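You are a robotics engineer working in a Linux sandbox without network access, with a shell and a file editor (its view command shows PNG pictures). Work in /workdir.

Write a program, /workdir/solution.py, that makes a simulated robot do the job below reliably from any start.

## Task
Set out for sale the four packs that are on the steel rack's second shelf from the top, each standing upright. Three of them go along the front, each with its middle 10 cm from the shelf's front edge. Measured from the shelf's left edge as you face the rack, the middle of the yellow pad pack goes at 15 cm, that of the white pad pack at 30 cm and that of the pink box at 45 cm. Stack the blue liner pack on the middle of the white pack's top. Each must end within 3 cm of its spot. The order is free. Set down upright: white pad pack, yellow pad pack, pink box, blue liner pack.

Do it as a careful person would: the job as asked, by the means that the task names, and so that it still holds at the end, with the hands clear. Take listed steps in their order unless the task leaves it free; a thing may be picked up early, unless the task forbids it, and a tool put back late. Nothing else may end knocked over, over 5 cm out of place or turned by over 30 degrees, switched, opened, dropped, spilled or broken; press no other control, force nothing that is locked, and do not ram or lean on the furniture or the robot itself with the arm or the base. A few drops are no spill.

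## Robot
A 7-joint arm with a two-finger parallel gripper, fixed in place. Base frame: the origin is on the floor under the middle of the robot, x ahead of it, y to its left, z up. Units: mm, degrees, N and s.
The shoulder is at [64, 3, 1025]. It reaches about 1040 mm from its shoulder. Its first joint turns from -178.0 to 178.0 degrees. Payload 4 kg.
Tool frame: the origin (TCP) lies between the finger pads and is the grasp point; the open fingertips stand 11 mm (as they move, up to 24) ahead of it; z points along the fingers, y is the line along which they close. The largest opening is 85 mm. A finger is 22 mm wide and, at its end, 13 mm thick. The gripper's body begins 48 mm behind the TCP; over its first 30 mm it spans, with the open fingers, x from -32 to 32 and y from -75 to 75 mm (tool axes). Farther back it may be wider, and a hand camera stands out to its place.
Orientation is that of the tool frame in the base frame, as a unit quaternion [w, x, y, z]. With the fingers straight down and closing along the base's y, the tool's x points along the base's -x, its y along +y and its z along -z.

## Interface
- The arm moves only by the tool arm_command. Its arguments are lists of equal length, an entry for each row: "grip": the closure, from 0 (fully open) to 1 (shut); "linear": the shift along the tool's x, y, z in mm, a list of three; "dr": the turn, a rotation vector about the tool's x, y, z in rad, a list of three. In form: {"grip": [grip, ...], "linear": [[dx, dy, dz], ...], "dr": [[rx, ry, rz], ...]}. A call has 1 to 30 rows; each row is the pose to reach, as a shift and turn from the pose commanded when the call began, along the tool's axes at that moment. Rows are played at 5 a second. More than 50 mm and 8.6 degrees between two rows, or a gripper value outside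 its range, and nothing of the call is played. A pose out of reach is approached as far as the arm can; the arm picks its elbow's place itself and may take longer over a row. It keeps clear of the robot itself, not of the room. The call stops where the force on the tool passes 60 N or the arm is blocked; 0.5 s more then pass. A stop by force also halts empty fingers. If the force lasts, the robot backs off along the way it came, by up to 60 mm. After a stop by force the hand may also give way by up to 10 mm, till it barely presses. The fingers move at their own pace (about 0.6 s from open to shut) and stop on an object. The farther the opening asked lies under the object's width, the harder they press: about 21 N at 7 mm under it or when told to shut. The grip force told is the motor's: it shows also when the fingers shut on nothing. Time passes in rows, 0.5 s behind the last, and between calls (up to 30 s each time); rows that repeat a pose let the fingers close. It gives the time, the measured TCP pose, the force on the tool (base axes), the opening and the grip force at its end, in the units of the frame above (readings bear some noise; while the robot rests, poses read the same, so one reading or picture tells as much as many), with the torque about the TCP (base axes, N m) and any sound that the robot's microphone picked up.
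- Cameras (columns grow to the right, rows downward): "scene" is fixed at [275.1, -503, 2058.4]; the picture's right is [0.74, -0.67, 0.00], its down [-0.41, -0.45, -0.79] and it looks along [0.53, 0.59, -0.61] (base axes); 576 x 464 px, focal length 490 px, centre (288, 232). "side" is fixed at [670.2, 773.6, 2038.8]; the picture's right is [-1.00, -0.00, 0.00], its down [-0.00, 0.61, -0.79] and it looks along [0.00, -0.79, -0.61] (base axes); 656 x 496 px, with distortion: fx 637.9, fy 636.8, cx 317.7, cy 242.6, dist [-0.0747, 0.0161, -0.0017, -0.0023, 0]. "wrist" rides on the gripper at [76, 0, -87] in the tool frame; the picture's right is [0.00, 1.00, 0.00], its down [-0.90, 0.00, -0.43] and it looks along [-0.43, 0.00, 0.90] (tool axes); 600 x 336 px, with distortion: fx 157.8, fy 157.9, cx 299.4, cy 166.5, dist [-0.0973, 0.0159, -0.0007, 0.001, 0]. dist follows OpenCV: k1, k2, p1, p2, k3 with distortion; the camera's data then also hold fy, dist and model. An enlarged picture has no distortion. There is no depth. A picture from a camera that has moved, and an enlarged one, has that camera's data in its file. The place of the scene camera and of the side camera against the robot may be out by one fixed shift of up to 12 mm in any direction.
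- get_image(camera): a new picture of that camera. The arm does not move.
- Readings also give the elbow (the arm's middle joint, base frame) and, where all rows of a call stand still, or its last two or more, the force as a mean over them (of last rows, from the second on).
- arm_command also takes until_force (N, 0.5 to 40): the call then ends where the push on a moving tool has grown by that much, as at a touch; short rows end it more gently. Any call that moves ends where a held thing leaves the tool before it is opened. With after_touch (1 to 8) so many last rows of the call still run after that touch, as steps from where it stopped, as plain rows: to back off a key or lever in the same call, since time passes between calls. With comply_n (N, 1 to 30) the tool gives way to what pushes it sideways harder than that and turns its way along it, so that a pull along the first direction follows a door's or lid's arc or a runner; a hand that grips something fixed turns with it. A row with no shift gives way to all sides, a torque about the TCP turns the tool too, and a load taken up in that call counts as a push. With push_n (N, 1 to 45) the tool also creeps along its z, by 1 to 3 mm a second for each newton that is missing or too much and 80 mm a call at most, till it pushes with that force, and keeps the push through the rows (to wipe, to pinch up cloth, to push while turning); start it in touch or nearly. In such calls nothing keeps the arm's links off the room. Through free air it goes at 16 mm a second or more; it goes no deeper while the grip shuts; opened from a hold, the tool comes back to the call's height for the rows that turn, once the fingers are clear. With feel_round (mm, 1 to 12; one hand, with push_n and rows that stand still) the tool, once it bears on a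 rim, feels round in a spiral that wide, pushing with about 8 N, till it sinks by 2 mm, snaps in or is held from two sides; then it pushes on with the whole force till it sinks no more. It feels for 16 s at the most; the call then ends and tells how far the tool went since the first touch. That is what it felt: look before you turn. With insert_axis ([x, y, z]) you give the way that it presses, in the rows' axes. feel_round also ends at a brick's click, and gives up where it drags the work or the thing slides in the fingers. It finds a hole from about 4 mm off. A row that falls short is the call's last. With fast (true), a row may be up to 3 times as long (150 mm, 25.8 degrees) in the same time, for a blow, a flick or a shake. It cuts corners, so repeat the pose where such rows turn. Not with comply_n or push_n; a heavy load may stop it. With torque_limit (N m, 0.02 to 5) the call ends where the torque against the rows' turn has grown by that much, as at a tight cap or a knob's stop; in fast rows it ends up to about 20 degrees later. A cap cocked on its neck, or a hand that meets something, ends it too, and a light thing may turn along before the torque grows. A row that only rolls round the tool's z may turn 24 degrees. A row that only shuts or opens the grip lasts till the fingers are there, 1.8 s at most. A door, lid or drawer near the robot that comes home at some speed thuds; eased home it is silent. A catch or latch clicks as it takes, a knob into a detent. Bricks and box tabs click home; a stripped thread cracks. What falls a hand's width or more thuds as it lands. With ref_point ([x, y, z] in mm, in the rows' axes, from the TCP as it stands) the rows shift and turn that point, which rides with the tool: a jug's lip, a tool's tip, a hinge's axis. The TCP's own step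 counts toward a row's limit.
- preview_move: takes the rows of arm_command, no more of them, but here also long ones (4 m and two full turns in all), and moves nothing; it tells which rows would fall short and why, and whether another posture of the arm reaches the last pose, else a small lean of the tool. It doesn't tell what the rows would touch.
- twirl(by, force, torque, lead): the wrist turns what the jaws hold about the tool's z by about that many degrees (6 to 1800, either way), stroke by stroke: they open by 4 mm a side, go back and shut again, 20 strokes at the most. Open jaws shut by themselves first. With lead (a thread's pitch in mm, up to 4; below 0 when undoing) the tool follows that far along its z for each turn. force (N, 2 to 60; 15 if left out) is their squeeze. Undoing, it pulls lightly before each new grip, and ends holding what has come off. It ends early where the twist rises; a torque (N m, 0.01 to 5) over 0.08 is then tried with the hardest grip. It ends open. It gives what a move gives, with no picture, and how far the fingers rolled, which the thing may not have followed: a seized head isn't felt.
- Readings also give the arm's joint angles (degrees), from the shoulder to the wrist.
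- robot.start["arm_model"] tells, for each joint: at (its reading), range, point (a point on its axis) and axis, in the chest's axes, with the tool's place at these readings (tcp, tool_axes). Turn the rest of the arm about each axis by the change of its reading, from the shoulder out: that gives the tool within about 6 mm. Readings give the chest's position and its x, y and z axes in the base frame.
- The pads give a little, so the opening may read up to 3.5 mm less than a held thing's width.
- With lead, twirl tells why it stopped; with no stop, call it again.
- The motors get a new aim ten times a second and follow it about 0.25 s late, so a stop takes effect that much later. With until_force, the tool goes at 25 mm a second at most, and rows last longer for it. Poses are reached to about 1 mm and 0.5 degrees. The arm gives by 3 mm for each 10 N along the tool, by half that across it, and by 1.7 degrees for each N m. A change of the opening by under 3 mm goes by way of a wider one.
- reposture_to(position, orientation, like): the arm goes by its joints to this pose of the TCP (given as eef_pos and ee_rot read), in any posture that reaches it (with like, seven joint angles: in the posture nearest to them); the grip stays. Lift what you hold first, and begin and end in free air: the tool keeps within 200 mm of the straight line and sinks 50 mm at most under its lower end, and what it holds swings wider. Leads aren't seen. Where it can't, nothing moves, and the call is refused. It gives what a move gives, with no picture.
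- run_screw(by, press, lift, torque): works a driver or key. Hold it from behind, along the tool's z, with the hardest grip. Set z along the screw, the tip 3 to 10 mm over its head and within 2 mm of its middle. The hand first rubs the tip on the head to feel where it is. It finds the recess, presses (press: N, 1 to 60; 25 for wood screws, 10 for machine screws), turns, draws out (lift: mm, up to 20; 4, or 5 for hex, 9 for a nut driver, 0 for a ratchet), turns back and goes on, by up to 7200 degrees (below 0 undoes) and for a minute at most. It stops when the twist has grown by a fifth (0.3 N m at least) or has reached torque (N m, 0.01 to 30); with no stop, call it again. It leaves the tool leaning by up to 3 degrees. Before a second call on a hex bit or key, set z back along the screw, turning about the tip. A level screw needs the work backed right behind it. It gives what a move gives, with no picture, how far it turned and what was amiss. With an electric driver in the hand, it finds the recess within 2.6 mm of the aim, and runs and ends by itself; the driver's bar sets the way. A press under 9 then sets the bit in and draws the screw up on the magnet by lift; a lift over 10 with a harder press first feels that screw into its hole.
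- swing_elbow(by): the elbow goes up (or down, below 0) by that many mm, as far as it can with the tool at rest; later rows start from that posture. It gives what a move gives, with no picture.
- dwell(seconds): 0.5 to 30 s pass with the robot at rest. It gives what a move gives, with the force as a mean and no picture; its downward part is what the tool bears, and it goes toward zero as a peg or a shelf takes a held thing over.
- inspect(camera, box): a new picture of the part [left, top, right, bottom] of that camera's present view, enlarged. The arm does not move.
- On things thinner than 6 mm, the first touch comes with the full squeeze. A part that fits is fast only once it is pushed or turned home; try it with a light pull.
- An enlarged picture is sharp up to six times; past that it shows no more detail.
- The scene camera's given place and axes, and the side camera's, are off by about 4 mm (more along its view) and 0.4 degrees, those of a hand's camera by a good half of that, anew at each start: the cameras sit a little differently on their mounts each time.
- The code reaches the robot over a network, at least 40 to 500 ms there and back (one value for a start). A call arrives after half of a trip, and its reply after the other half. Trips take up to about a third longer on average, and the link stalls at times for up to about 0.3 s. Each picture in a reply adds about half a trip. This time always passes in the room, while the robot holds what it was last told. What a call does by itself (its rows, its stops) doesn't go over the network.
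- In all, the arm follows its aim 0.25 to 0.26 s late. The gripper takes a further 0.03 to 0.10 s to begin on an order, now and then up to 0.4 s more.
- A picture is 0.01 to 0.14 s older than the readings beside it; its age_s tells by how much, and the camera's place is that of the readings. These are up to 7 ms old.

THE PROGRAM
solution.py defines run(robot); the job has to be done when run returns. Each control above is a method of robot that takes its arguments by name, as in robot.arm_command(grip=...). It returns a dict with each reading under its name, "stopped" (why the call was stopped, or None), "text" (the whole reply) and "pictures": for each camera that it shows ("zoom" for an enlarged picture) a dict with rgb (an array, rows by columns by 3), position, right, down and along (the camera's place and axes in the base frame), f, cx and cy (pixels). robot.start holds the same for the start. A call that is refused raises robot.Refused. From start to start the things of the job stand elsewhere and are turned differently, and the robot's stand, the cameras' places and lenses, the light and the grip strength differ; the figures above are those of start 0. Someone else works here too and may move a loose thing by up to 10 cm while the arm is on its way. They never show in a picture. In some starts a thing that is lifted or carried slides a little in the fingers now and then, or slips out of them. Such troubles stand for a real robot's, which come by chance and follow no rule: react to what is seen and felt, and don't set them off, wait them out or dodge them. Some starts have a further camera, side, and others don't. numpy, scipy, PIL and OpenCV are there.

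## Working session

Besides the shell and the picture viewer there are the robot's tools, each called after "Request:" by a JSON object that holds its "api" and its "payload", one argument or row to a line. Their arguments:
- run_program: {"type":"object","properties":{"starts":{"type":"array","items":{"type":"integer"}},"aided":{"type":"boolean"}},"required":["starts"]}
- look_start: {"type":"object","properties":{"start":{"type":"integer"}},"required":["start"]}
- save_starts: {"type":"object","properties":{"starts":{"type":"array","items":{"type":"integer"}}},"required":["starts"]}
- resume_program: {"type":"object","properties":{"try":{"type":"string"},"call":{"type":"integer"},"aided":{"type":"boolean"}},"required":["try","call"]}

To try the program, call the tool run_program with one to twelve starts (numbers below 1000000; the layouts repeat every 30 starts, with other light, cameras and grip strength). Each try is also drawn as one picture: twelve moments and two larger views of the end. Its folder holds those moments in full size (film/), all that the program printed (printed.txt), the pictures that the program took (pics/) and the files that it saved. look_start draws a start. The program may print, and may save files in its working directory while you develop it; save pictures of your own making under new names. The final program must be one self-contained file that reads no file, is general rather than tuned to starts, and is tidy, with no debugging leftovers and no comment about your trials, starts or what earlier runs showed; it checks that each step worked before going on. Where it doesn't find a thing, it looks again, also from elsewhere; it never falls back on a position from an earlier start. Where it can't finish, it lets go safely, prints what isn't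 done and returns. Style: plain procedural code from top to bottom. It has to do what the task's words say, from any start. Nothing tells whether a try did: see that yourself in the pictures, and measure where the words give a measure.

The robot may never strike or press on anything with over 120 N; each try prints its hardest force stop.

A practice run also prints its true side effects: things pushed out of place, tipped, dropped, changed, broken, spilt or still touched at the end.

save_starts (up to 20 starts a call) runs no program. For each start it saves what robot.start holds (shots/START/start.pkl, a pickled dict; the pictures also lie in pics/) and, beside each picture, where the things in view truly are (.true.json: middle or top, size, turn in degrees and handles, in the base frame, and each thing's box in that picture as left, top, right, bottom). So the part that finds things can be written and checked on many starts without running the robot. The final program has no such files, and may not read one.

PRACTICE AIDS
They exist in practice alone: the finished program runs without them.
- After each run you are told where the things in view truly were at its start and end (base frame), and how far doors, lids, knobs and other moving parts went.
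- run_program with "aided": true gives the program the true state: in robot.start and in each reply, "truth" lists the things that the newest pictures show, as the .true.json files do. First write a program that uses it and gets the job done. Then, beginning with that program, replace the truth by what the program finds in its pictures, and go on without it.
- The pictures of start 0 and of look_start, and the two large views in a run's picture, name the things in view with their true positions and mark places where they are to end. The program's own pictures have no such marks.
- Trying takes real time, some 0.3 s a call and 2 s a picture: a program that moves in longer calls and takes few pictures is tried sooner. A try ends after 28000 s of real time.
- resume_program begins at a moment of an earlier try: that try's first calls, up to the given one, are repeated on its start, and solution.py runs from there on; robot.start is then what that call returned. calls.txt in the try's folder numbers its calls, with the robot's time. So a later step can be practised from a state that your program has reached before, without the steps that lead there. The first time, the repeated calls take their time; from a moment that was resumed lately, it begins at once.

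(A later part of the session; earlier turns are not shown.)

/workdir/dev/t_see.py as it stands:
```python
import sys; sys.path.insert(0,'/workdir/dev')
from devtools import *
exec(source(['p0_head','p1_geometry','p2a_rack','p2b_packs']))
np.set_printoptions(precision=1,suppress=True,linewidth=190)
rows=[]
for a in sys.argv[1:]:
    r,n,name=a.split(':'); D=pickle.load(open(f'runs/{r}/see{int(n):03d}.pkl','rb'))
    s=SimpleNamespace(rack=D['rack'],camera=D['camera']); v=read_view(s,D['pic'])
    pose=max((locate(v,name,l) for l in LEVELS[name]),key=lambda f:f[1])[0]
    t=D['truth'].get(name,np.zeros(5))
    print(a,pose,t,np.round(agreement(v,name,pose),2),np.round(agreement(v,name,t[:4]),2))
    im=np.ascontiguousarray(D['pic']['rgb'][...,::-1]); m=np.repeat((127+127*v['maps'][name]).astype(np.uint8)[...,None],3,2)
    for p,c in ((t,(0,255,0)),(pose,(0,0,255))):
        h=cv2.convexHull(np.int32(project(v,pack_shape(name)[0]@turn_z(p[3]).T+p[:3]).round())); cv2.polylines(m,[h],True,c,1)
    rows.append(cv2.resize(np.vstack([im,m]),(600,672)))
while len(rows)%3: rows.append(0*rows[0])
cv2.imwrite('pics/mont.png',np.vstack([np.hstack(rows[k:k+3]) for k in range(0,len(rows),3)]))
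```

Request:
{"api": "run_program", "payload": {
  "starts": [6,18,5,14,13,7],
  "aided": true
}}

```text
start 6: the program ran to its end; ended at 269 s after 127 calls; force stops 0; side effects: none; picture: runs/012_start6/film.png
truly, at the start (base frame, mm): white pad pack middle [733.0, 244.0, 1424.0], turned 0.0 degrees; third shelf's left panel top [858.0, 45.0, 1377.0], turned -90.0 degrees; yellow pad pack middle [708.0, -36.0, 1431.0], turned 0.0 degrees; pink tampon box middle [684.0, -178.0, 1427.0], turned -28.0 degrees; blue liner pack middle [840.0, -109.0, 1418.0], turned -101.0 degrees; upper tea carton flap middle [721.0, -133.0, 929.0], turned to 41.9 degrees (shut 0.0, open 140.0)
truly, at the end (base frame, mm): white pad pack middle [707.0, 103.0, 1423.0]; third shelf's left panel top [858.0, 45.0, 1377.0], turned -90.0 degrees; yellow pad pack middle [705.0, 254.0, 1430.0]; pink tampon box middle [702.0, -50.0, 1427.0]; blue liner pack middle [707.0, 101.0, 1508.0]
truly, parts that move: upper tea carton flap turns from 0 (shut) to 140 (open) degrees: 41.9 at the start, 41.9 to 41.9 on the way, 41.9 at the end
carry p [  90. -720.    0.]; carry w [ 290. -300.    0.]; carry y [ 100. -150.    0.]; push b [ 263. -440.   27.]; carry w [ 100. -300.    0.]; carry b [ 100. -300.    0.]; carry p [ 100. -450.    0.]; All four packs are set out.

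start 18: the program crashed; ended at 5 s after 1 calls; force stops 0; side effects: none; picture: runs/012_start18/film.png
truly, at the start (base frame, mm): white pad pack middle [562.0, 54.0, 1424.0], turned 0.0 degrees; third shelf's left panel top [658.0, -155.0, 1377.0], turned -90.0 degrees; yellow pad pack middle [495.0, -249.0, 1431.0], turned 0.0 degrees; pink tampon box middle [516.0, -438.0, 1427.0], turned -72.0 degrees; blue liner pack middle [658.0, -315.0, 1418.0], turned 73.0 degrees
truly, at the end (base frame, mm): white pad pack middle [562.0, 54.0, 1424.0], turned 0.0 degrees; third shelf's left panel top [658.0, -155.0, 1377.0], turned -90.0 degrees; yellow pad pack middle [495.0, -249.0, 1431.0], turned 0.0 degrees; pink tampon box middle [516.0, -438.0, 1427.0], turned -72.0 degrees; blue liner pack middle [658.0, -315.0, 1418.0], turned 73.0 degrees
Traceback (most recent call last):
  File "<string>", line 1073, in run
  File "<string>", line 950, in get_ready
  File "<string>", line 599, in unfold
<run_path>.Trouble: the arm found no way to the front of the shelf

start 5: the program ran to its end; ended at 312 s after 141 calls; force stops 0; side effects: none; picture: runs/012_start5/film.png
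truly, at the start (base frame, mm): white pad pack middle [559.0, 140.0, 1424.0], turned 0.0 degrees; third shelf's left panel top [658.0, -5.0, 1377.0], turned -90.0 degrees; yellow pad pack middle [498.0, -91.0, 1431.0], turned 0.0 degrees; pink tampon box middle [513.0, -295.0, 1427.0], turned 166.0 degrees; blue liner pack middle [634.0, -186.0, 1418.0], turned 64.0 degrees; black night pad pack middle [645.0, 79.0, 933.0], turned -74.0 degrees; bagged cloth pack middle [662.0, 92.0, 912.0], turned -61.0 degrees; black night pad pack middle [664.0, -12.0, 938.0], turned -81.0 degrees; blue tissue multipack middle [654.0, 88.0, 861.0], turned -88.0 degrees; upper tea carton flap middle [521.0, -183.0, 929.0], turned to 41.9 degrees (shut 0.0, open 140.0); barley tea drink box middle [591.0, -129.0, 882.0], turned -90.0 degrees; black night pad pack middle [695.0, -55.0, 941.0], turned -95.0 degrees
truly, at the end (base frame, mm): white pad pack middle [497.0, 51.0, 1423.0]; third shelf's left panel top [658.0, -5.0, 1377.0], turned -90.0 degrees; yellow pad pack middle [502.0, 200.0, 1430.0]; pink tampon box middle [503.0, -100.0, 1427.0]; blue liner pack middle [504.0, 51.0, 1509.0]
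truly, parts that move: upper tea carton flap turns from 0 (shut) to 140 (open) degrees: 41.9 at the start, 41.9 to 41.9 on the way, 41.9 at the end
carry y [ 290. -300.   25.]; push b [ 211. -606.  117.]; carry w [  90. -480.    0.]; carry y [ 100. -150.   20.]; carry w [ 100. -300.    0.]; carry p [  90. -720.    0.]; carry b [  96. -298.    3.]; carry p [ 100. -450.    0.]; Giving up, as no clear move is left.
Not on its spot: white, blue

start 14: the program ran to its end; ended at 276 s after 105 calls; force stops 0; side effects: none; picture: runs/012_start14/film.png
truly, at the start (base frame, mm): white pad pack middle [625.0, 400.0, 1424.0], turned 0.0 degrees; third shelf's left panel top [708.0, 95.0, 1377.0], turned -90.0 degrees; yellow pad pack middle [568.0, 10.0, 1431.0], turned 0.0 degrees; pink tampon box middle [548.0, -155.0, 1427.0], turned 105.0 degrees; blue liner pack middle [727.0, -57.0, 1418.0], turned -1.0 degrees; black night pad pack middle [695.0, 179.0, 933.0], turned -74.0 degrees; bagged cloth pack middle [712.0, 192.0, 912.0], turned -61.0 degrees; blue tissue multipack middle [704.0, 188.0, 861.0], turned -88.0 degrees; black night pad pack middle [714.0, 88.0, 938.0], turned -81.0 degrees
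truly, at the end (base frame, mm): white pad pack middle [636.0, 398.0, 1424.0]; third shelf's left panel top [708.0, 95.0, 1377.0], turned -90.0 degrees; yellow pad pack middle [767.0, 268.0, 1430.0]; pink tampon box middle [546.0, -212.0, 1427.0]; blue liner pack middle [727.0, -57.0, 1418.0], turned -1.0 degrees
push w [188. -54.  19.]; carry y [ 290. -180.    0.]; carry p [ 100. -450.    0.]; carry p [  90. -660.    0.]; push y [ 316. -177.    1.]; Giving up, as no clear move is left.
Not on its spot: white, yellow, pink, blue

start 13: the program ran to its end; ended at 357 s after 150 calls; force stops 0; side effects: none; picture: runs/012_start13/film.png
truly, at the start (base frame, mm): white pad pack middle [653.0, 337.0, 1424.0], turned 0.0 degrees; third shelf's left panel top [758.0, 145.0, 1377.0], turned -90.0 degrees; yellow pad pack middle [634.0, 72.0, 1431.0], turned 0.0 degrees; pink tampon box middle [614.0, -127.0, 1427.0], turned -80.0 degrees; blue liner pack middle [738.0, -73.0, 1418.0], turned -171.0 degrees; black night pad pack middle [745.0, 229.0, 933.0], turned -74.0 degrees; bagged cloth pack middle [762.0, 242.0, 912.0], turned -61.0 degrees; upper tea carton flap middle [621.0, -33.0, 929.0], turned to 41.9 degrees (shut 0.0, open 140.0); black night pad pack middle [764.0, 138.0, 938.0], turned -81.0 degrees
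truly, at the end (base frame, mm): white pad pack middle [602.0, 198.0, 1423.0]; third shelf's left panel top [758.0, 145.0, 1377.0], turned -90.0 degrees; yellow pad pack middle [606.0, 349.0, 1430.0]; pink tampon box middle [604.0, 48.0, 1427.0]; blue liner pack middle [606.0, 197.0, 1508.0]
truly, parts that move: upper tea carton flap turns from 0 (shut) to 140 (open) degrees: 41.9 at the start, 41.9 to 41.9 on the way, 41.9 at the end
carry w [ 290. -300.    0.]; push p [ 138. -694.  -23.]; carry y [ 100. -150.    0.]; carry w [ 100. -300.    0.]; carry b [ 100. -300.    0.]; carry p [ 100. -450.    0.]; Giving up, as no clear move is left.
Not on its spot: white, blue

start 7: the program ran to its end; ended at 255 s after 115 calls; force stops 0; side effects: none; picture: runs/012_start7/film.png
truly, at the start (base frame, mm): white pad pack middle [511.0, 167.0, 1424.0], turned 0.0 degrees; third shelf's left panel top [658.0, -55.0, 1377.0], turned -90.0 degrees; yellow pad pack middle [485.0, -151.0, 1431.0], turned 0.0 degrees; pink tampon box middle [485.0, -316.0, 1427.0], turned 84.0 degrees; blue liner pack middle [654.0, -241.0, 1418.0], turned -161.0 degrees; black night pad pack middle [645.0, 29.0, 933.0], turned -74.0 degrees; bagged cloth pack middle [662.0, 42.0, 912.0], turned -61.0 degrees; black night pad pack middle [664.0, -62.0, 938.0], turned -81.0 degrees; blue tissue multipack middle [654.0, 38.0, 861.0], turned -88.0 degrees; upper tea carton flap middle [521.0, -233.0, 929.0], turned to 41.9 degrees (shut 0.0, open 140.0)
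truly, at the end (base frame, mm): white pad pack middle [501.0, 4.0, 1424.0]; third shelf's left panel top [658.0, -55.0, 1377.0], turned -90.0 degrees; yellow pad pack middle [502.0, 154.0, 1430.0]; pink tampon box middle [504.0, -149.0, 1427.0]; blue liner pack middle [506.0, 2.0, 1509.0]
truly, parts that move: upper tea carton flap turns from 0 (shut) to 140 (open) degrees: 41.9 at the start, 41.9 to 41.9 on the way, 41.9 at the end
carry w [ 290. -300.    0.]; carry y [ 100. -150.    0.]; carry p [  90. -720.    0.]; carry w [ 100. -300.    0.]; carry b [ 100. -300.    0.]; carry p [ 100. -450.    0.]; All four packs are set out.
```

```bash
cd /workdir; for i in 5 13; do echo == $i; grep -v '   \(move\|grip\|repos\)' runs/012_start$i/events.txt | tail -9 | cut -c1-210; done; echo; grep -v '   \(repos\)' runs/012_start14/events.txt | head -24 | cut -c1-210; cat runs/012_start18/calls.txt runs/012_start18/events.txt; grep -A7 PUSH runs/012_start{6,5,13}/events.txt | grep -E 'PUSH|now' | cut -c1-250
```

```text
== 5
 see#33 t=272 pink at [   8. -722.   87.    2.   22.] doubt [] w[ 3.  1. -1.]k y[ 0.  1. -1.]k p[-3. -0. -0.] b[-2.  1.  1.]k
CARRY pink [  93. -720.    0.    0.] -> [ 100. -450.    0.    0.] cost 74 pick [  77. -720.   60.    0.   22.]
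 see#34 t=292 pink at [  15. -450.   88.    0.   22.] doubt [] w[ 3.  1. -1.]k y[ 0.  1. -1.]k [pink now [ 103. -450.   -1.    1.   -1.]] p[-2.  1. -1.] b[-2.  1.  1.]k
 see#35 t=295 white at [-101. -327.  233.   10.   22.] doubt ['blue', 'pink', 'white', 'yellow'] w[-25.  -2.   2.] y[-1.  3.  0.] p[-2.  1.  1.] b[-3.  1.  4.]
 see#36 t=298 yellow at [ -60. -255.  234.   40.   22.] doubt ['blue', 'pink', 'white'] w[-25.  -2.   2.]k y[-1.  2.  1.] p[-2.  1.  1.]k b[-2.  2. -1.]
 see#37 t=302 pink at [ -99. -449.  234.   -0.   22.] doubt ['blue', 'white'] w[-15.  -8. -22.] y[-1.  2.  1.]k p[-1.  2.  0.] b[-1.  2.  2.]
 see#38 t=304 blue at [ -94. -326.  234.   10.   22.] doubt ['white'] w[-22.  -3.   2.] y[-1.  2.  1.]k p[-1.  2.  0.]k b[-3.  1.  4.]
 see#39 t=307 white at [-106. -386.  209.   30.   22.] doubt [] w[-23. -10. -12.] y[-1.  2.  1.]k p[-1.  2.  0.]k b[-3.  1.  4.]k
PLAN 
== 13
 see#42 t=313 pink at [  54. -661.   89.  -30.   22.] doubt [] w[4. 3. 0.]k y[-1.  2. -2.]k p[-1.  3. -0.] b[-5.  3. -1.]k
CARRY pink [ 129. -704.    0.  -29.] -> [ 100. -450.    0.    0.] cost 73 pick [ 115. -696.   60.  -29.   22.]
 see#43 t=336 pink at [  15. -449.   87.   -0.   22.] doubt [] w[4. 3. 0.]k y[-1.  2. -2.]k [pink now [ 104. -452.   -1.    0.   -1.]] p[-2.  2. -0.] b[-5.  3. -1.]k
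 see#44 t=339 white at [ -88. -355.  234.   20.   22.] doubt ['blue', 'pink', 'white', 'yellow'] w[-28.   2. -11.] y[-1.  1.  2.] p[-2.  1.  1.] b[-5.  0.  3.]
 see#45 t=342 yellow at [ -70. -232.  236.   30.   15.] doubt ['blue', 'pink', 'white'] w[-28.   2. -11.]k y[-1.  2.  0.] p[-2.  1.  1.]k b[-5.  2. -4.]
 see#46 t=346 pink at [ -97. -452.  237.   -0.   22.] doubt ['blue', 'white'] w[-22.   4. -25.] y[-1.  2.  0.]k p[-3.  2.  0.] b[-7. -2.  4.]
 see#47 t=349 blue at [ -90. -364.  236.   20.   22.] doubt ['white'] w[-26.   2.  -8.] y[-1.  2.  0.]k p[-3.  2.  0.]k b[-7. -0.  4.]
 see#48 t=352 white at [-104. -386.  236.   30.   22.] doubt [] w[-14.   1.  -6.] y[-1.  2.  0.]k p[-3.  2.  0.]k b[-7. -0.  4.]k
PLAN 

 see#5 t=18 None at [ -60. -353.  174.   41.   22.] doubt ['blue', 'pink', 'white', 'yellow'] y[-1.  2. -3.] p[-34.  32.  66.] b[ 0.  2. -1.]
 see#6 t=25 None at [-110. -733.  172.    0.   22.] doubt ['blue', 'pink', 'white', 'yellow'] y[-3.  0. 16.] p[ 0.  4. -1.] b[5. 8. 1.]
 see#7 t=29 yellow at [ -84. -441.  175.    0.   22.] doubt ['blue', 'pink', 'white'] y[-2.  3. -2.] p[-2.  3. -2.] b[-2.  3. -2.]
 see#8 t=32 pink at [-105. -602.  175.    0.   22.] doubt ['blue', 'pink', 'white'] y[-2.  3. -2.]k p[-2.  4. -1.] b[-0.  5.  2.]
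 see#9 t=35 blue at [  79. -501.  174.    0.   22.] doubt ['pink', 'white'] y[-2.  3. -2.]k p[-2.  4. -1.]k b[-2.  3.  0.]
 see#10 t=39 None at [ -70. -324.  175.   40.   22.] doubt ['pink', 'white'] w[-43. -16. -23.] y[-2.  3. -2.]k p[-40.  47.  51.] b[-2.  3.  0.]k
 see#11 t=43 pink at [-133. -617.  175.   20.   22.] doubt ['pink', 'white'] w[-43. -16. -23.]k y[-2.  3. -2.]k p[-1.  4. -1.] b[-2.  3.  0.]k
 see#12 t=46 None at [-110. -688.  174.    0.   22.] doubt ['pink', 'white'] w[-43. -16. -23.]k y[-2.  3. -2.]k p[0. 6. 3.] b[-2.  3.  0.]k
 see#13 t=49 None at [-109. -733.  174.    0.   22.] doubt ['pink', 'white'] w[-43. -16. -23.]k y[-2.  3. -2.]k p[-0.  4. -1.] b[-2.  3.  0.]k
 see#14 t=54 white at [ -14. -196.  174.   50.   22.] doubt ['pink', 'white'] w[-36.   5. -60.] y[-2.  3. -2.]k p[-0.  4. -1.]k b[-2.  3.  0.]k
 see#15 t=59 pink at [ -91. -658.  173.   20.   22.] doubt ['pink', 'white'] w[-36.   5. -60.]k y[-2.  3. -2.]k p[-0.  4. -1.]k b[-2.  3.  0.]k
 see#16 t=65 white at [ -29. -154.  176.   40.   22.] doubt ['pink', 'white'] w[-7. -2.  6.] y[-2.  3. -2.]k p[-0.  4. -1.]k b[-2.  3.  0.]k
 see#17 t=69 pink at [ -92. -541.  175.  -20.   22.] doubt ['white'] w[-7. -2.  6.]k y[-2.  3. -2.]k p[-3.  4. -0.] b[-2.  3.  0.]k
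 see#18 t=72 None at [-109. -648.  172.    0.   22.] doubt ['white'] w[-7. -2.  6.]k y[-2.  3. -2.]k p[-3.  4. -0.]k b[-2.  3.  0.]k
 see#19 t=78 white at [   0. -160.  176.   40.   22.] doubt [] w[-7. -2.  4.] y[-2.  3. -2.]k p[-3.  4. -0.]k b[-2.  3.  0.]k
PLAN w:p[190. -54.  20.](184) w:c[ 290. -300.    0.](94) y(77) w(72) b(84) p(88)
 see#20 t=91 white at [   0. -161.  176.   40.   22.] doubt [] w[-9. -1.  3.] y[-2.  3. -2.]k p[-3.  4. -0.]k b[-2.  3.  0.]k
 see#21 t=94 None at [ -1. -75.  64.  20.  30.] doubt [] w[-9. -1.  3.]k y[-2.  3. -2.]k p[-3.  4. -0.]k b[-2.  3.  0.]k
PUSH white [160. -51.   0.   3.] -> [188. -54.   0.  19.] cost 183 from [ 67. -60.  40.  20.  30.] to [ 99. -85.  40.  20.  30.]
   grip 0 -> 0.1 21.3 F [-0.1, 0.5, 1.2] None 
   move {'until_force': 6} at [ 97. -84.  40.  20.  30.] w 0.1 21.2 F [-0.9, -1.0, -0.4] q [ 43.  10.  -8.  54.  30.  62. -31.] elb [ 28. -29.   2.] None 
   move {} at [ 62. -94.  48.  20.  30.] w 0.1 20.6 F [0.5, -0.1, -0.1] q [ 45.   6.  -8.  58.  32.  64. -32.] elb [ 18. -14.  -4.] None 
   move {} at [  10. -141.  177.   30.   22.] w 0.1 20.6 F [0.1, -0.2, 0.7] q [ 39.   0.  -7.  44.  16.  69. -12.] elb [ 8. -4. -3.] None 
   grip 85 -> 85.1 0.0 F [-0.3, -1.1, -0.2] None 
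1 5.3 s reposture_to
runs/012_start6/events.txt:PUSH blue [ 238. -510.    0.   79.] -> [ 263. -440.    0.   27.] cost 160 from [ 213. -574.   45.    0.   22.] to [ 191. -470.   45.    0.   22.]
runs/012_start6/events.txt- see#24 t=169 blue at [  64. -441.  173.   -0.   22.] doubt [] w[ 2. -1.  1.]k y[-0. -1. -2.]k p[-3. -1. -0.]k [blue now [ 262. -431.   -1.   25.   -1.]] b[-3. -1.  1.]
runs/012_start5/events.txt:PUSH blue [ 232. -536.    0.   64.] -> [ 211. -606.    0.  117.] cost 157 from [ 250. -471.   40.  -30.   30.] to [ 171. -541.   40.  -30.   30.]
runs/012_start5/events.txt- see#15 t=108 blue at [  11. -605.  175.    0.   22.] doubt [] w[ 0. -1.  3.]k y[-1. -1. -2.]k p[-3.  1. -2.]k [blue now [ 208. -612.   -1.  -70.   -1.]] b[-2.  1.  0.]
runs/012_start13/events.txt:PUSH pink [ 112. -626.    0.  -80.] -> [ 138. -694.    0.  -23.] cost 144 from [  91. -566.   40.  -20.   30.] to [  75. -668.   40.  -20.   30.]
runs/012_start13/events.txt- see#30 t=212 pink at [ -63. -693.  173.   -0.   22.] doubt ['pink'] w[-6.  1.  2.]k y[-1.  2. -1.]k [pink now [ 130. -707.   -1.  -28.   -1.]] p[-2.  2. -1.] b[-3.  2. -1.]k
```

```bash
cd /workdir; grep -v '   \(repos\|move\|grip\)' runs/012_start14/events.txt | sed -n 20,26p | cut -c1-210; python dev/t_see.py 012_start5:35:white 012_start13:44:white 012_start13:48:white 012_start14:14:white 012_start14:20:white 012_start14:5:white
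```

```text
 see#22 t=108 white at [  10. -141.  176.   30.   22.] doubt [] [white now [182. -53.  -1.  11.  -1.]] w[-1.  0.  4.] y[-2.  3. -2.]k p[-3.  4. -0.]k b[-2.  3.  0.]k
 see#23 t=110 white at [   2. -138.  176.   30.   22.] doubt [] w[-3.  1.  3.] y[-2.  3. -2.]k p[-3.  4. -0.]k b[-2.  3.  0.]k
PLAN y:c[ 290. -180.    0.](76) p(74) p:c[  90. -660.    0.](71)
 see#24 t=128 yellow at [ -84. -436.  175.    0.   22.] doubt [] w[-3.  1.  3.]k y[-2.  3. -2.] p[-3.  4. -0.]k b[-2.  3.  0.]k
 see#25 t=131 yellow at [  22. -435.   90.   -1.   22.] doubt [] w[-3.  1.  3.]k y[-1.  3. -1.] p[-3.  4. -0.]k b[-2.  3.  0.]k
CARRY yellow [ 117. -437.    0.   -1.] -> [ 290. -180.    0.    0.] cost 77 pick [  93. -436.   65.   -1.   22.]
 see#26 t=153 yellow at [ 194. -177.   91.    0.   22.] doubt [] w[-3.  1.  3.]k [yellow now [ 289. -180.   -1.    3.   -1.]] y[-1.  2. -2.] p[-3.  4. -0.]k b[-2.  3.  0.]k
012_start5:35:white [  67.8 -301.5    0.     5.5] [  93.  -299.3   -1.     3.7   -1. ] [0.9 0.6] [1.  0.6]
012_start13:44:white [  70.2 -300.     0.   -14.1] [  98.  -301.8   -3.    -3.5   -1. ] [0.8 0.6] [0.9 0.6]
012_start13:48:white [  83.9 -300.4    0.    -9.6] [  98.  -301.8   -3.    -3.5   -1. ] [0.9 0.6] [0.9 0.6]
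012_start14:14:white [133.3 -44.7   0.  -59.9] [169. -50.   0.   0.   0.] [0.9 0.5] [0.9 0.5]
012_start14:20:white [160.4 -51.4   0.    3.2] [169. -50.   0.   0.   0.] [0.9 0.6] [0.9 0.6]
012_start14:5:white [118.6 -66.3   0.  -37.6] [169. -50.   0.   0.   0.] [0.9 0.4] [0.8 0.3]
```

View /workdir/pics/mont.png

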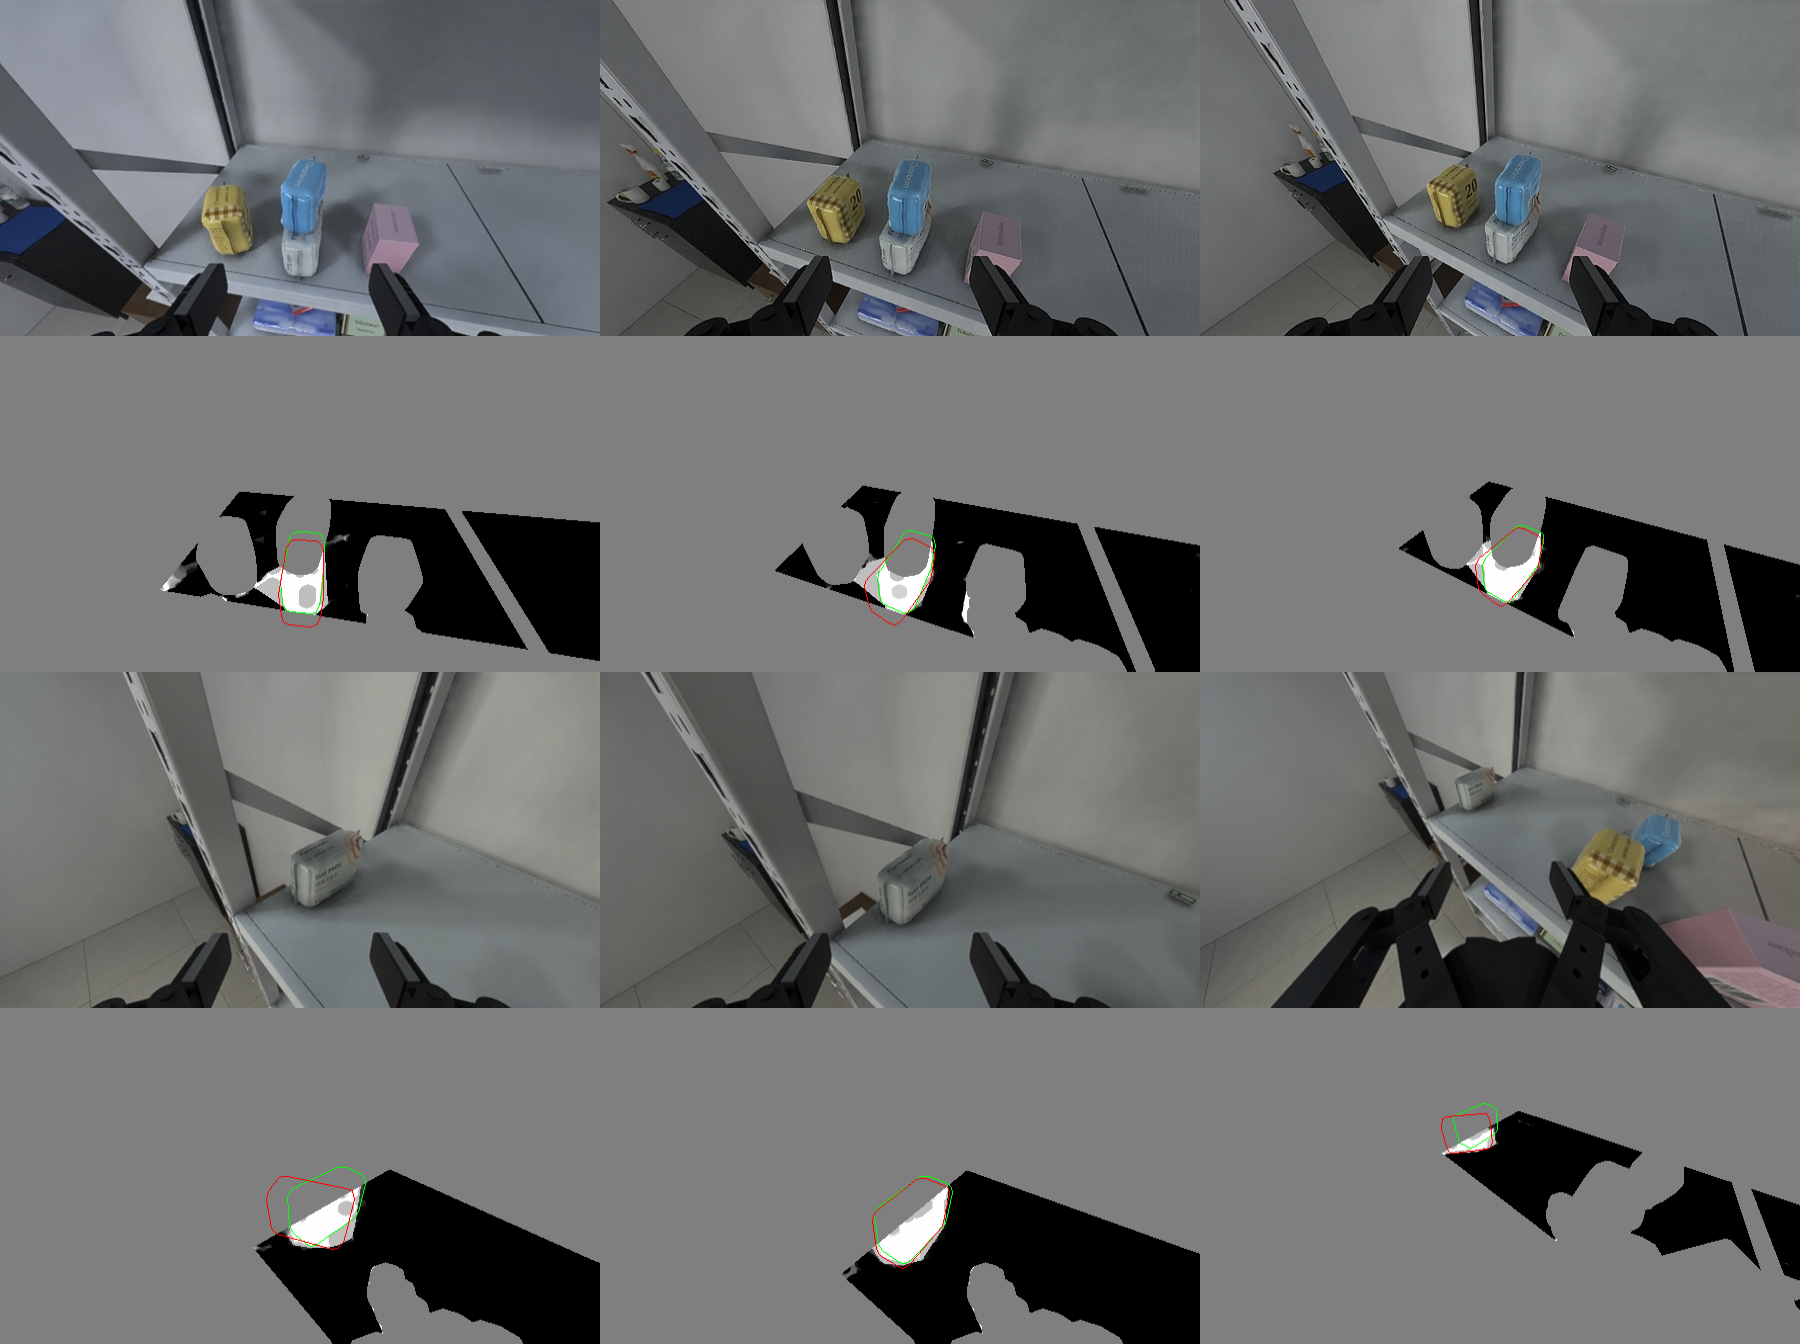

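```bash
cd /workdir/dev; wc -l p*.py; cat p0_head.py p1_geometry.py
```

```text
   51 p0_head.py
  214 p1_geometry.py
  124 p2a_rack.py
  124 p2b_packs.py
  129 p3_motion.py
  232 p4_plan.py
  205 p5_run.py
 1079 total
"""Set out four packs on the steel rack's second shelf from the top.

Places are in the shelf frame: its origin is the shelf's front left corner, x runs into the
rack, y to the left and z up. A pack's pose is x, y, z of its foot and its heading; a tool pose
is x, y, z, heading and downward pitch. Units are mm, degrees and N.
"""
from functools import cache
from itertools import chain, islice, permutations, product
from types import SimpleNamespace

import cv2
import numpy as np
from scipy.optimize import least_squares, minimize
from scipy.sparse.csgraph import dijkstra
from scipy.spatial.distance import cdist
from scipy.spatial.transform import Rotation

SPOT = {"yellow": (100, -150), "white": (100, -300), "pink": (100, -450)}
PARKS = list(product((90, 190, 290), range(-120, -850, -60)))  # where a pack may wait

# The packs: length, width and height of the body, its edges' radius and its end fins' length.
SIZE = {"white": (136, 68, 95), "yellow": (103, 75, 108), "pink": (85, 58, 100), "blue": (104, 57, 82)}
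ROUNDING = {"white": 16, "yellow": 18, "pink": 1, "blue": 16}
FIN = {"white": 8, "yellow": 8, "pink": 0, "blue": 7}
# Their hue and its spread in degrees, and the least strength of their colour against the shelf's.
COLOUR = {"yellow": (76, 17, 0.22), "pink": (10, 32, 0.09), "blue": (228, 30, 0.18)}
SPHERE = np.array([np.divide(d, np.linalg.norm(d)) for d in product((-1, 0, 1), repeat=3) if any(d)])

# The rack's build.
WIDTH, DEPTH, LEVEL, STOREY, BEAM, POST = 1400, 520, 1377, 500, 50, 50
BEAM_EDGES = (-BEAM, 0, STOREY - BEAM, STOREY)
RACK_LINES = ([((0, -WIDTH, z), (0, 0, z)) for z in BEAM_EDGES]
              + [((20, -697, z), (500, -697, z)) for z in (0, 0, STOREY)]  # the seam between the panels
              + [((x, y, -300), (x, y, STOREY)) for x, y in ((0, 0), (0, 46), (POST, 0))]
              + [((POST, 0, 0), (500, 0, 0)), ((500, -WIDTH, 0), (500, 0, 0))])

# The mast on the robot's stand and its head: middle and half sizes in the base frame.
MAST = [((-55, 140, 1150), (25, 25, 400)), ((-15, 140, 1565), (60, 60, 65))]

WIDE_VIEW, NEAR_VIEW = [0, 0, 600, 336], [100, 15, 500, 239]  # parts of the hand camera's view
LEVELS = {"white": [0], "yellow": [0], "pink": [0], "blue": [0, 92]}
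SQUEEZE = {"white": 24, "yellow": 24, "pink": 8, "blue": 22}  # how far under a pack's width the fingers aim
LIFT = 16  # how high packs are carried
STAND_OFF = 75  # how far back the hand waits before a grasp
BLOCKED = 400  # the cost from which a move counts as blocked


class Trouble(Exception):
    """A step that did not work."""


# ---------------------------------------------------------------- geometry

def turn_z(degrees):
    """Rotation matrices about the vertical."""
    a = np.radians(degrees)
    c, s, o = np.cos(a), np.sin(a), np.zeros_like(a)
    return np.stack([c, -s, o, s, c, o, o, o, o + 1], -1).reshape(np.shape(a) + (3, 3))


def wrap(degrees, period=360):
    return (degrees + period / 2) % period - period / 2


def to_base(s, points):
    return np.asarray(points, float) @ turn_z(s.rack[3]).T + s.rack[:3]


def to_shelf(s, points):
    return (np.asarray(points, float) - s.rack[:3]) @ turn_z(s.rack[3])


def tool_axes(poses):
    """The tool's axes (as columns) for poses x, y, z, heading, pitch; the camera is on top."""
    a, p = np.radians(poses[..., 3]), np.radians(poses[..., 4])
    z = np.stack([np.cos(a) * np.cos(p), np.sin(a) * np.cos(p), -np.sin(p)], -1)
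    y = np.stack([np.sin(a), -np.cos(a), 0 * a], -1)
    return np.stack([np.cross(y, z), y, z], -1)


def measured_axes(reading):
    return Rotation.from_quat(np.roll(reading["ee_rot"], -1)).as_matrix()


def tool_pose(s):
    z = turn_z(s.rack[3]).T @ measured_axes(s.reading)[:, 2]
    angles = np.degrees([np.arctan2(z[1], z[0]), np.arcsin(-z[2])])
    return np.r_[to_shelf(s, s.reading["eef_pos"]), angles]


def backed(poses, distance):
    """The poses drawn back along the fingers."""
    out = np.array(poses, float)
    out[..., :3] -= distance * tool_axes(out)[..., 2]
    return out


def hand_balls(opening):
    """The hand and wrist as balls x, y, z, radius in the tool frame."""
    dy = (85 - opening) / 2
    dz = np.sqrt(57.1 ** 2 - (37.6 - dy) ** 2) - 43
    knuckle = np.array([68 - dy, dz - 40])
    crank = np.array([62 - 7 * (dy / 42) ** 2, 0.57 * dy - 87])
    side = [(5, 49 - dy, dz + z, 7) for z in (4, -8, -20)] + [(7, 58 - dy, dz - 33, 8)]
    side += [(7, *(knuckle + k * (crank - knuckle)), 9) for k in (0, 0.33, 0.67, 1)]
    side += [(12, 32 - dy / 2, dz / 2 - 57, 9), (20, 20, -62, 14), (8, 45, -88, 12)]
    balls = [(i * x, j * y, z, r) for x, y, z, r in side for i in (-1, 1) for j in (-1, 1)]
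    balls += [(0, 0, z, 42) for z in range(-92, -270, -29)] + [(0, 0, -305, 58)]
    balls += [(-45, y, z, 15) for y in (-8, 8) for z in (-85, -110)]
    balls += [(83, 0, -97, 21)] + [(55, y, -148, 27) for y in (-24, 0, 24)]
    return np.array(balls, float)


def block(low, high):
    low, high = np.array(low, float), np.array(high, float)
    return (low + high) / 2, np.eye(3), (high - low) / 2, 0


def pack_block(name, pose):
    """A pack with its fins, as middle, axes, half sizes and rounding."""
    half = np.array(SIZE[name]) / 2 + [FIN[name], 0, 0]
    return pose[:3] + [0, 0, half[2]], turn_z(pose[3]), half, ROUNDING[name]


def mast_blocks(s):
    return [(to_shelf(s, c), turn_z(-s.rack[3]), np.array(h), 20) for c, h in MAST]


def fixed_blocks(s):
    """The shelf, the one above, the left post, its brace, the back wall and the robot's mast."""
    slope = Rotation.from_euler("y", 33, degrees=True).as_matrix()
    brace = np.array([200.0, 22, 98]), slope, np.array([200.0, 18, 18]), 0
    return [block((0, -WIDTH, -1400), (DEPTH, 0, 0)),
            block((0, -WIDTH, STOREY - BEAM), (DEPTH, 0, 1000)),
            block((-3, 0, -1400), (POST, POST, 1000)), brace,
            block((DEPTH, -WIDTH, -1400), (DEPTH + 300, 600, 1000))] + mast_blocks(s)


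def all_blocks(s):
    return fixed_blocks(s) + [pack_block(*item) for item in s.packs.items()]


def gaps(balls, blocks):
    """For sets of balls (sets by balls by 4), each set's least distance to each block."""
    columns = np.ascontiguousarray(balls.T, np.float32).reshape(4, -1)
    out = np.empty((len(balls), len(blocks)))
    for k, (middle, axes, half, rounding) in enumerate(blocks):
        d = np.abs(np.float32(axes.T) @ columns[:3] - np.float32(middle @ axes)[:, None])
        d -= np.float32(half - rounding)[:, None]
        inside = np.minimum(d.max(0), 0)
        distance = np.sqrt(np.square(np.maximum(d, 0)).sum(0)) + inside - columns[3]
        out[:, k] = distance.reshape(-1, len(balls)).min(0) - rounding
    return out


def carried(balls, origins, axes):
    """Balls given in a moving frame, at each of its poses."""
    centres = balls[:, :3] @ axes.swapaxes(-1, -2) + origins[:, None]
    return np.concatenate([centres, np.broadcast_to(balls[:, 3:], centres.shape[:2] + (1,))], -1)


def link_balls(start, end, radius):
    centres = start[..., None, :] + np.linspace(0, 1, 7)[:, None] * (end - start)[..., None, :]
    return np.concatenate([centres, np.full(centres.shape[:-1] + (1,), radius)], -1)


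# ---------------------------------------------------------------- the arm

def read_arm(start):
    """The arm's model in the base frame, with the lengths of its three long links."""
    model, chest = start["arm_model"], np.array(start["chest position"])
    axes = np.array(start["chest axes"], float)
    points, tcp = np.array(model["point"]) @ axes + chest, np.array(model["tcp"]) @ axes + chest
    lengths = np.linalg.norm(np.diff([points[1], points[3], points[5], tcp], axis=0), axis=1)
    shoulder = np.r_[points[0, :2], points[1, 2]]
    return SimpleNamespace(at=np.array(model["at"]), limits=np.array(model["range"]) + [4, -4],
                           points=points, axes=np.array(model["axis"]) @ axes, tcp=tcp,
                           tool=(np.array(model["tool_axes"]) @ axes).T,
                           lengths=lengths, shoulder=shoulder)


def forward(arm, joints):
    """For postures: the tool's places and axes, and each joint's point and axis."""
    joints = np.atleast_2d(joints)
    turn, shift = np.tile(np.eye(3), (len(joints), 1, 1)), np.zeros((len(joints), 3))
    points, axes = [], []
    for i in range(7):
        points.append(turn @ arm.points[i] + shift)
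        axes.append(turn @ arm.axes[i])
        step = np.radians(joints[:, i] - arm.at[i])[:, None] * arm.axes[i]
        turn = turn @ Rotation.from_rotvec(step).as_matrix()
        shift = points[-1] - turn @ arm.points[i]
    return turn @ arm.tcp + shift, turn @ arm.tool, np.stack(points, 1), np.stack(axes, 1)


def elbows(s, poses):
    """Elbow and wrist for tool poses, and the reach left. The elbow is up, and clear of the mast."""
    upper, fore, hand = s.arm.lengths
    shoulder, fingers = to_shelf(s, s.arm.shoulder), tool_axes(poses)[..., 2]
    wrist = poses[:, :3] - hand * fingers
    span = np.linalg.norm(wrist - shoulder, axis=1)
    line = (wrist - shoulder) / span[:, None]
    along = np.minimum((upper ** 2 - fore ** 2 + span ** 2) / (2 * span), upper)[:, None]
    leans = np.array([0.15, 0.35, 0.6, 1])
    out = (np.c_[-0.6 + 0 * leans, -leans, 1 + 0 * leans] @ turn_z(s.rack[3]))[:, None]
    out = out - line * np.sum(line * out, -1, keepdims=True)
    out /= np.linalg.norm(out, axis=-1, keepdims=True)
    elbow = shoulder + line * along + out * np.sqrt(upper ** 2 - along ** 2)
    gap = gaps(link_balls(elbow, wrist, 50).reshape(-1, 7, 4), mast_blocks(s)).min(1).reshape(len(leans), -1)
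    elbow = elbow[np.argmax(np.minimum(gap, 30) - 10 * leans[:, None], 0), np.arange(len(poses))]
    bend = np.degrees(np.arccos(np.clip(np.sum((wrist - elbow) * fingers, 1) / fore, -1, 1)))
    return elbow, wrist, np.minimum(upper + fore - 6 - span, 2 * (110 - bend))


def posture_for(s, pose):
    """Joint angles that give a tool pose with the elbow up, the shoulder's near their present ones."""
    place, axes = to_base(s, pose[:3]), turn_z(s.rack[3]) @ tool_axes(pose)
    elbow, now = to_base(s, elbows(s, pose[None])[0][0]), np.array(s.reading["joint angles"])

    def misfit(joints):
        tcp, tool, points, _ = forward(s.arm, joints)
        return np.r_[tcp[0] - place, 200 * (tool[0] - axes).ravel(), 0.02 * (points[0, 3] - elbow),
                     0.015 * joints[[0, 2]], 0.01 * (joints - now)[[0, 2]]]

    seeds = [[s.rack[3] / 2, -10, 0, 55, 0, 65, 0], [*now[:3].clip(-100, 100), 55, 0, 65, 0]]
    found = [least_squares(misfit, seed, bounds=s.arm.limits.T, x_scale=10) for seed in seeds]
    return min(found, key=lambda result: result.cost).x


def room(s, poses, balls, blocks):
    """For tool poses, the least distance of hand and forearm to the blocks and the reach's end."""
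    elbow, wrist, reach = elbows(s, poses)
    hand = carried(balls, poses[:, :3], tool_axes(poses))
    gap = gaps(np.concatenate([hand, link_balls(elbow, wrist, 45)], 1), blocks).min(1)
    return np.minimum(gap, np.where(reach < 0, 10 * reach, reach + 15) + 15)


def find_way(start, goal, samples, scale, gap_of, margin):
    """The shortest chain of straight moves through the samples that keeps the margin, or None.

    Near an end that has less than the margin, the way has to gain room steadily."""
    ends = gap_of(np.array([start, goal]))
    nodes = np.vstack([start, goal, samples[gap_of(samples) > min(margin, ends.min() + 3)]])
    lengths = cdist(nodes * scale, nodes * scale)
    for gain in (0.4, 0.15, 0.03):
        costs, checked = lengths + 25, set()
        for _ in range(250):
            before = dijkstra(costs, indices=0, return_predecessors=True)[1]
            if before[1] < 0:
                break
            route = [1]
            while route[0]:
                route.insert(0, before[route[0]])
            for a, b in zip(route, route[1:]):
                if (a, b) in checked:
                    continue
                line = np.linspace(nodes[a], nodes[b], int(lengths[a, b] / 10) + 3)
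                need = (ends - 1.5 + gain * cdist(line * scale, nodes[:2] * scale)).min(1)
                if np.any(gap_of(line) < np.minimum(need, margin)):
                    costs[a, b] = costs[b, a] = 0
                    break
                checked.add((a, b))
            else:
                return nodes[route]
    return None
```

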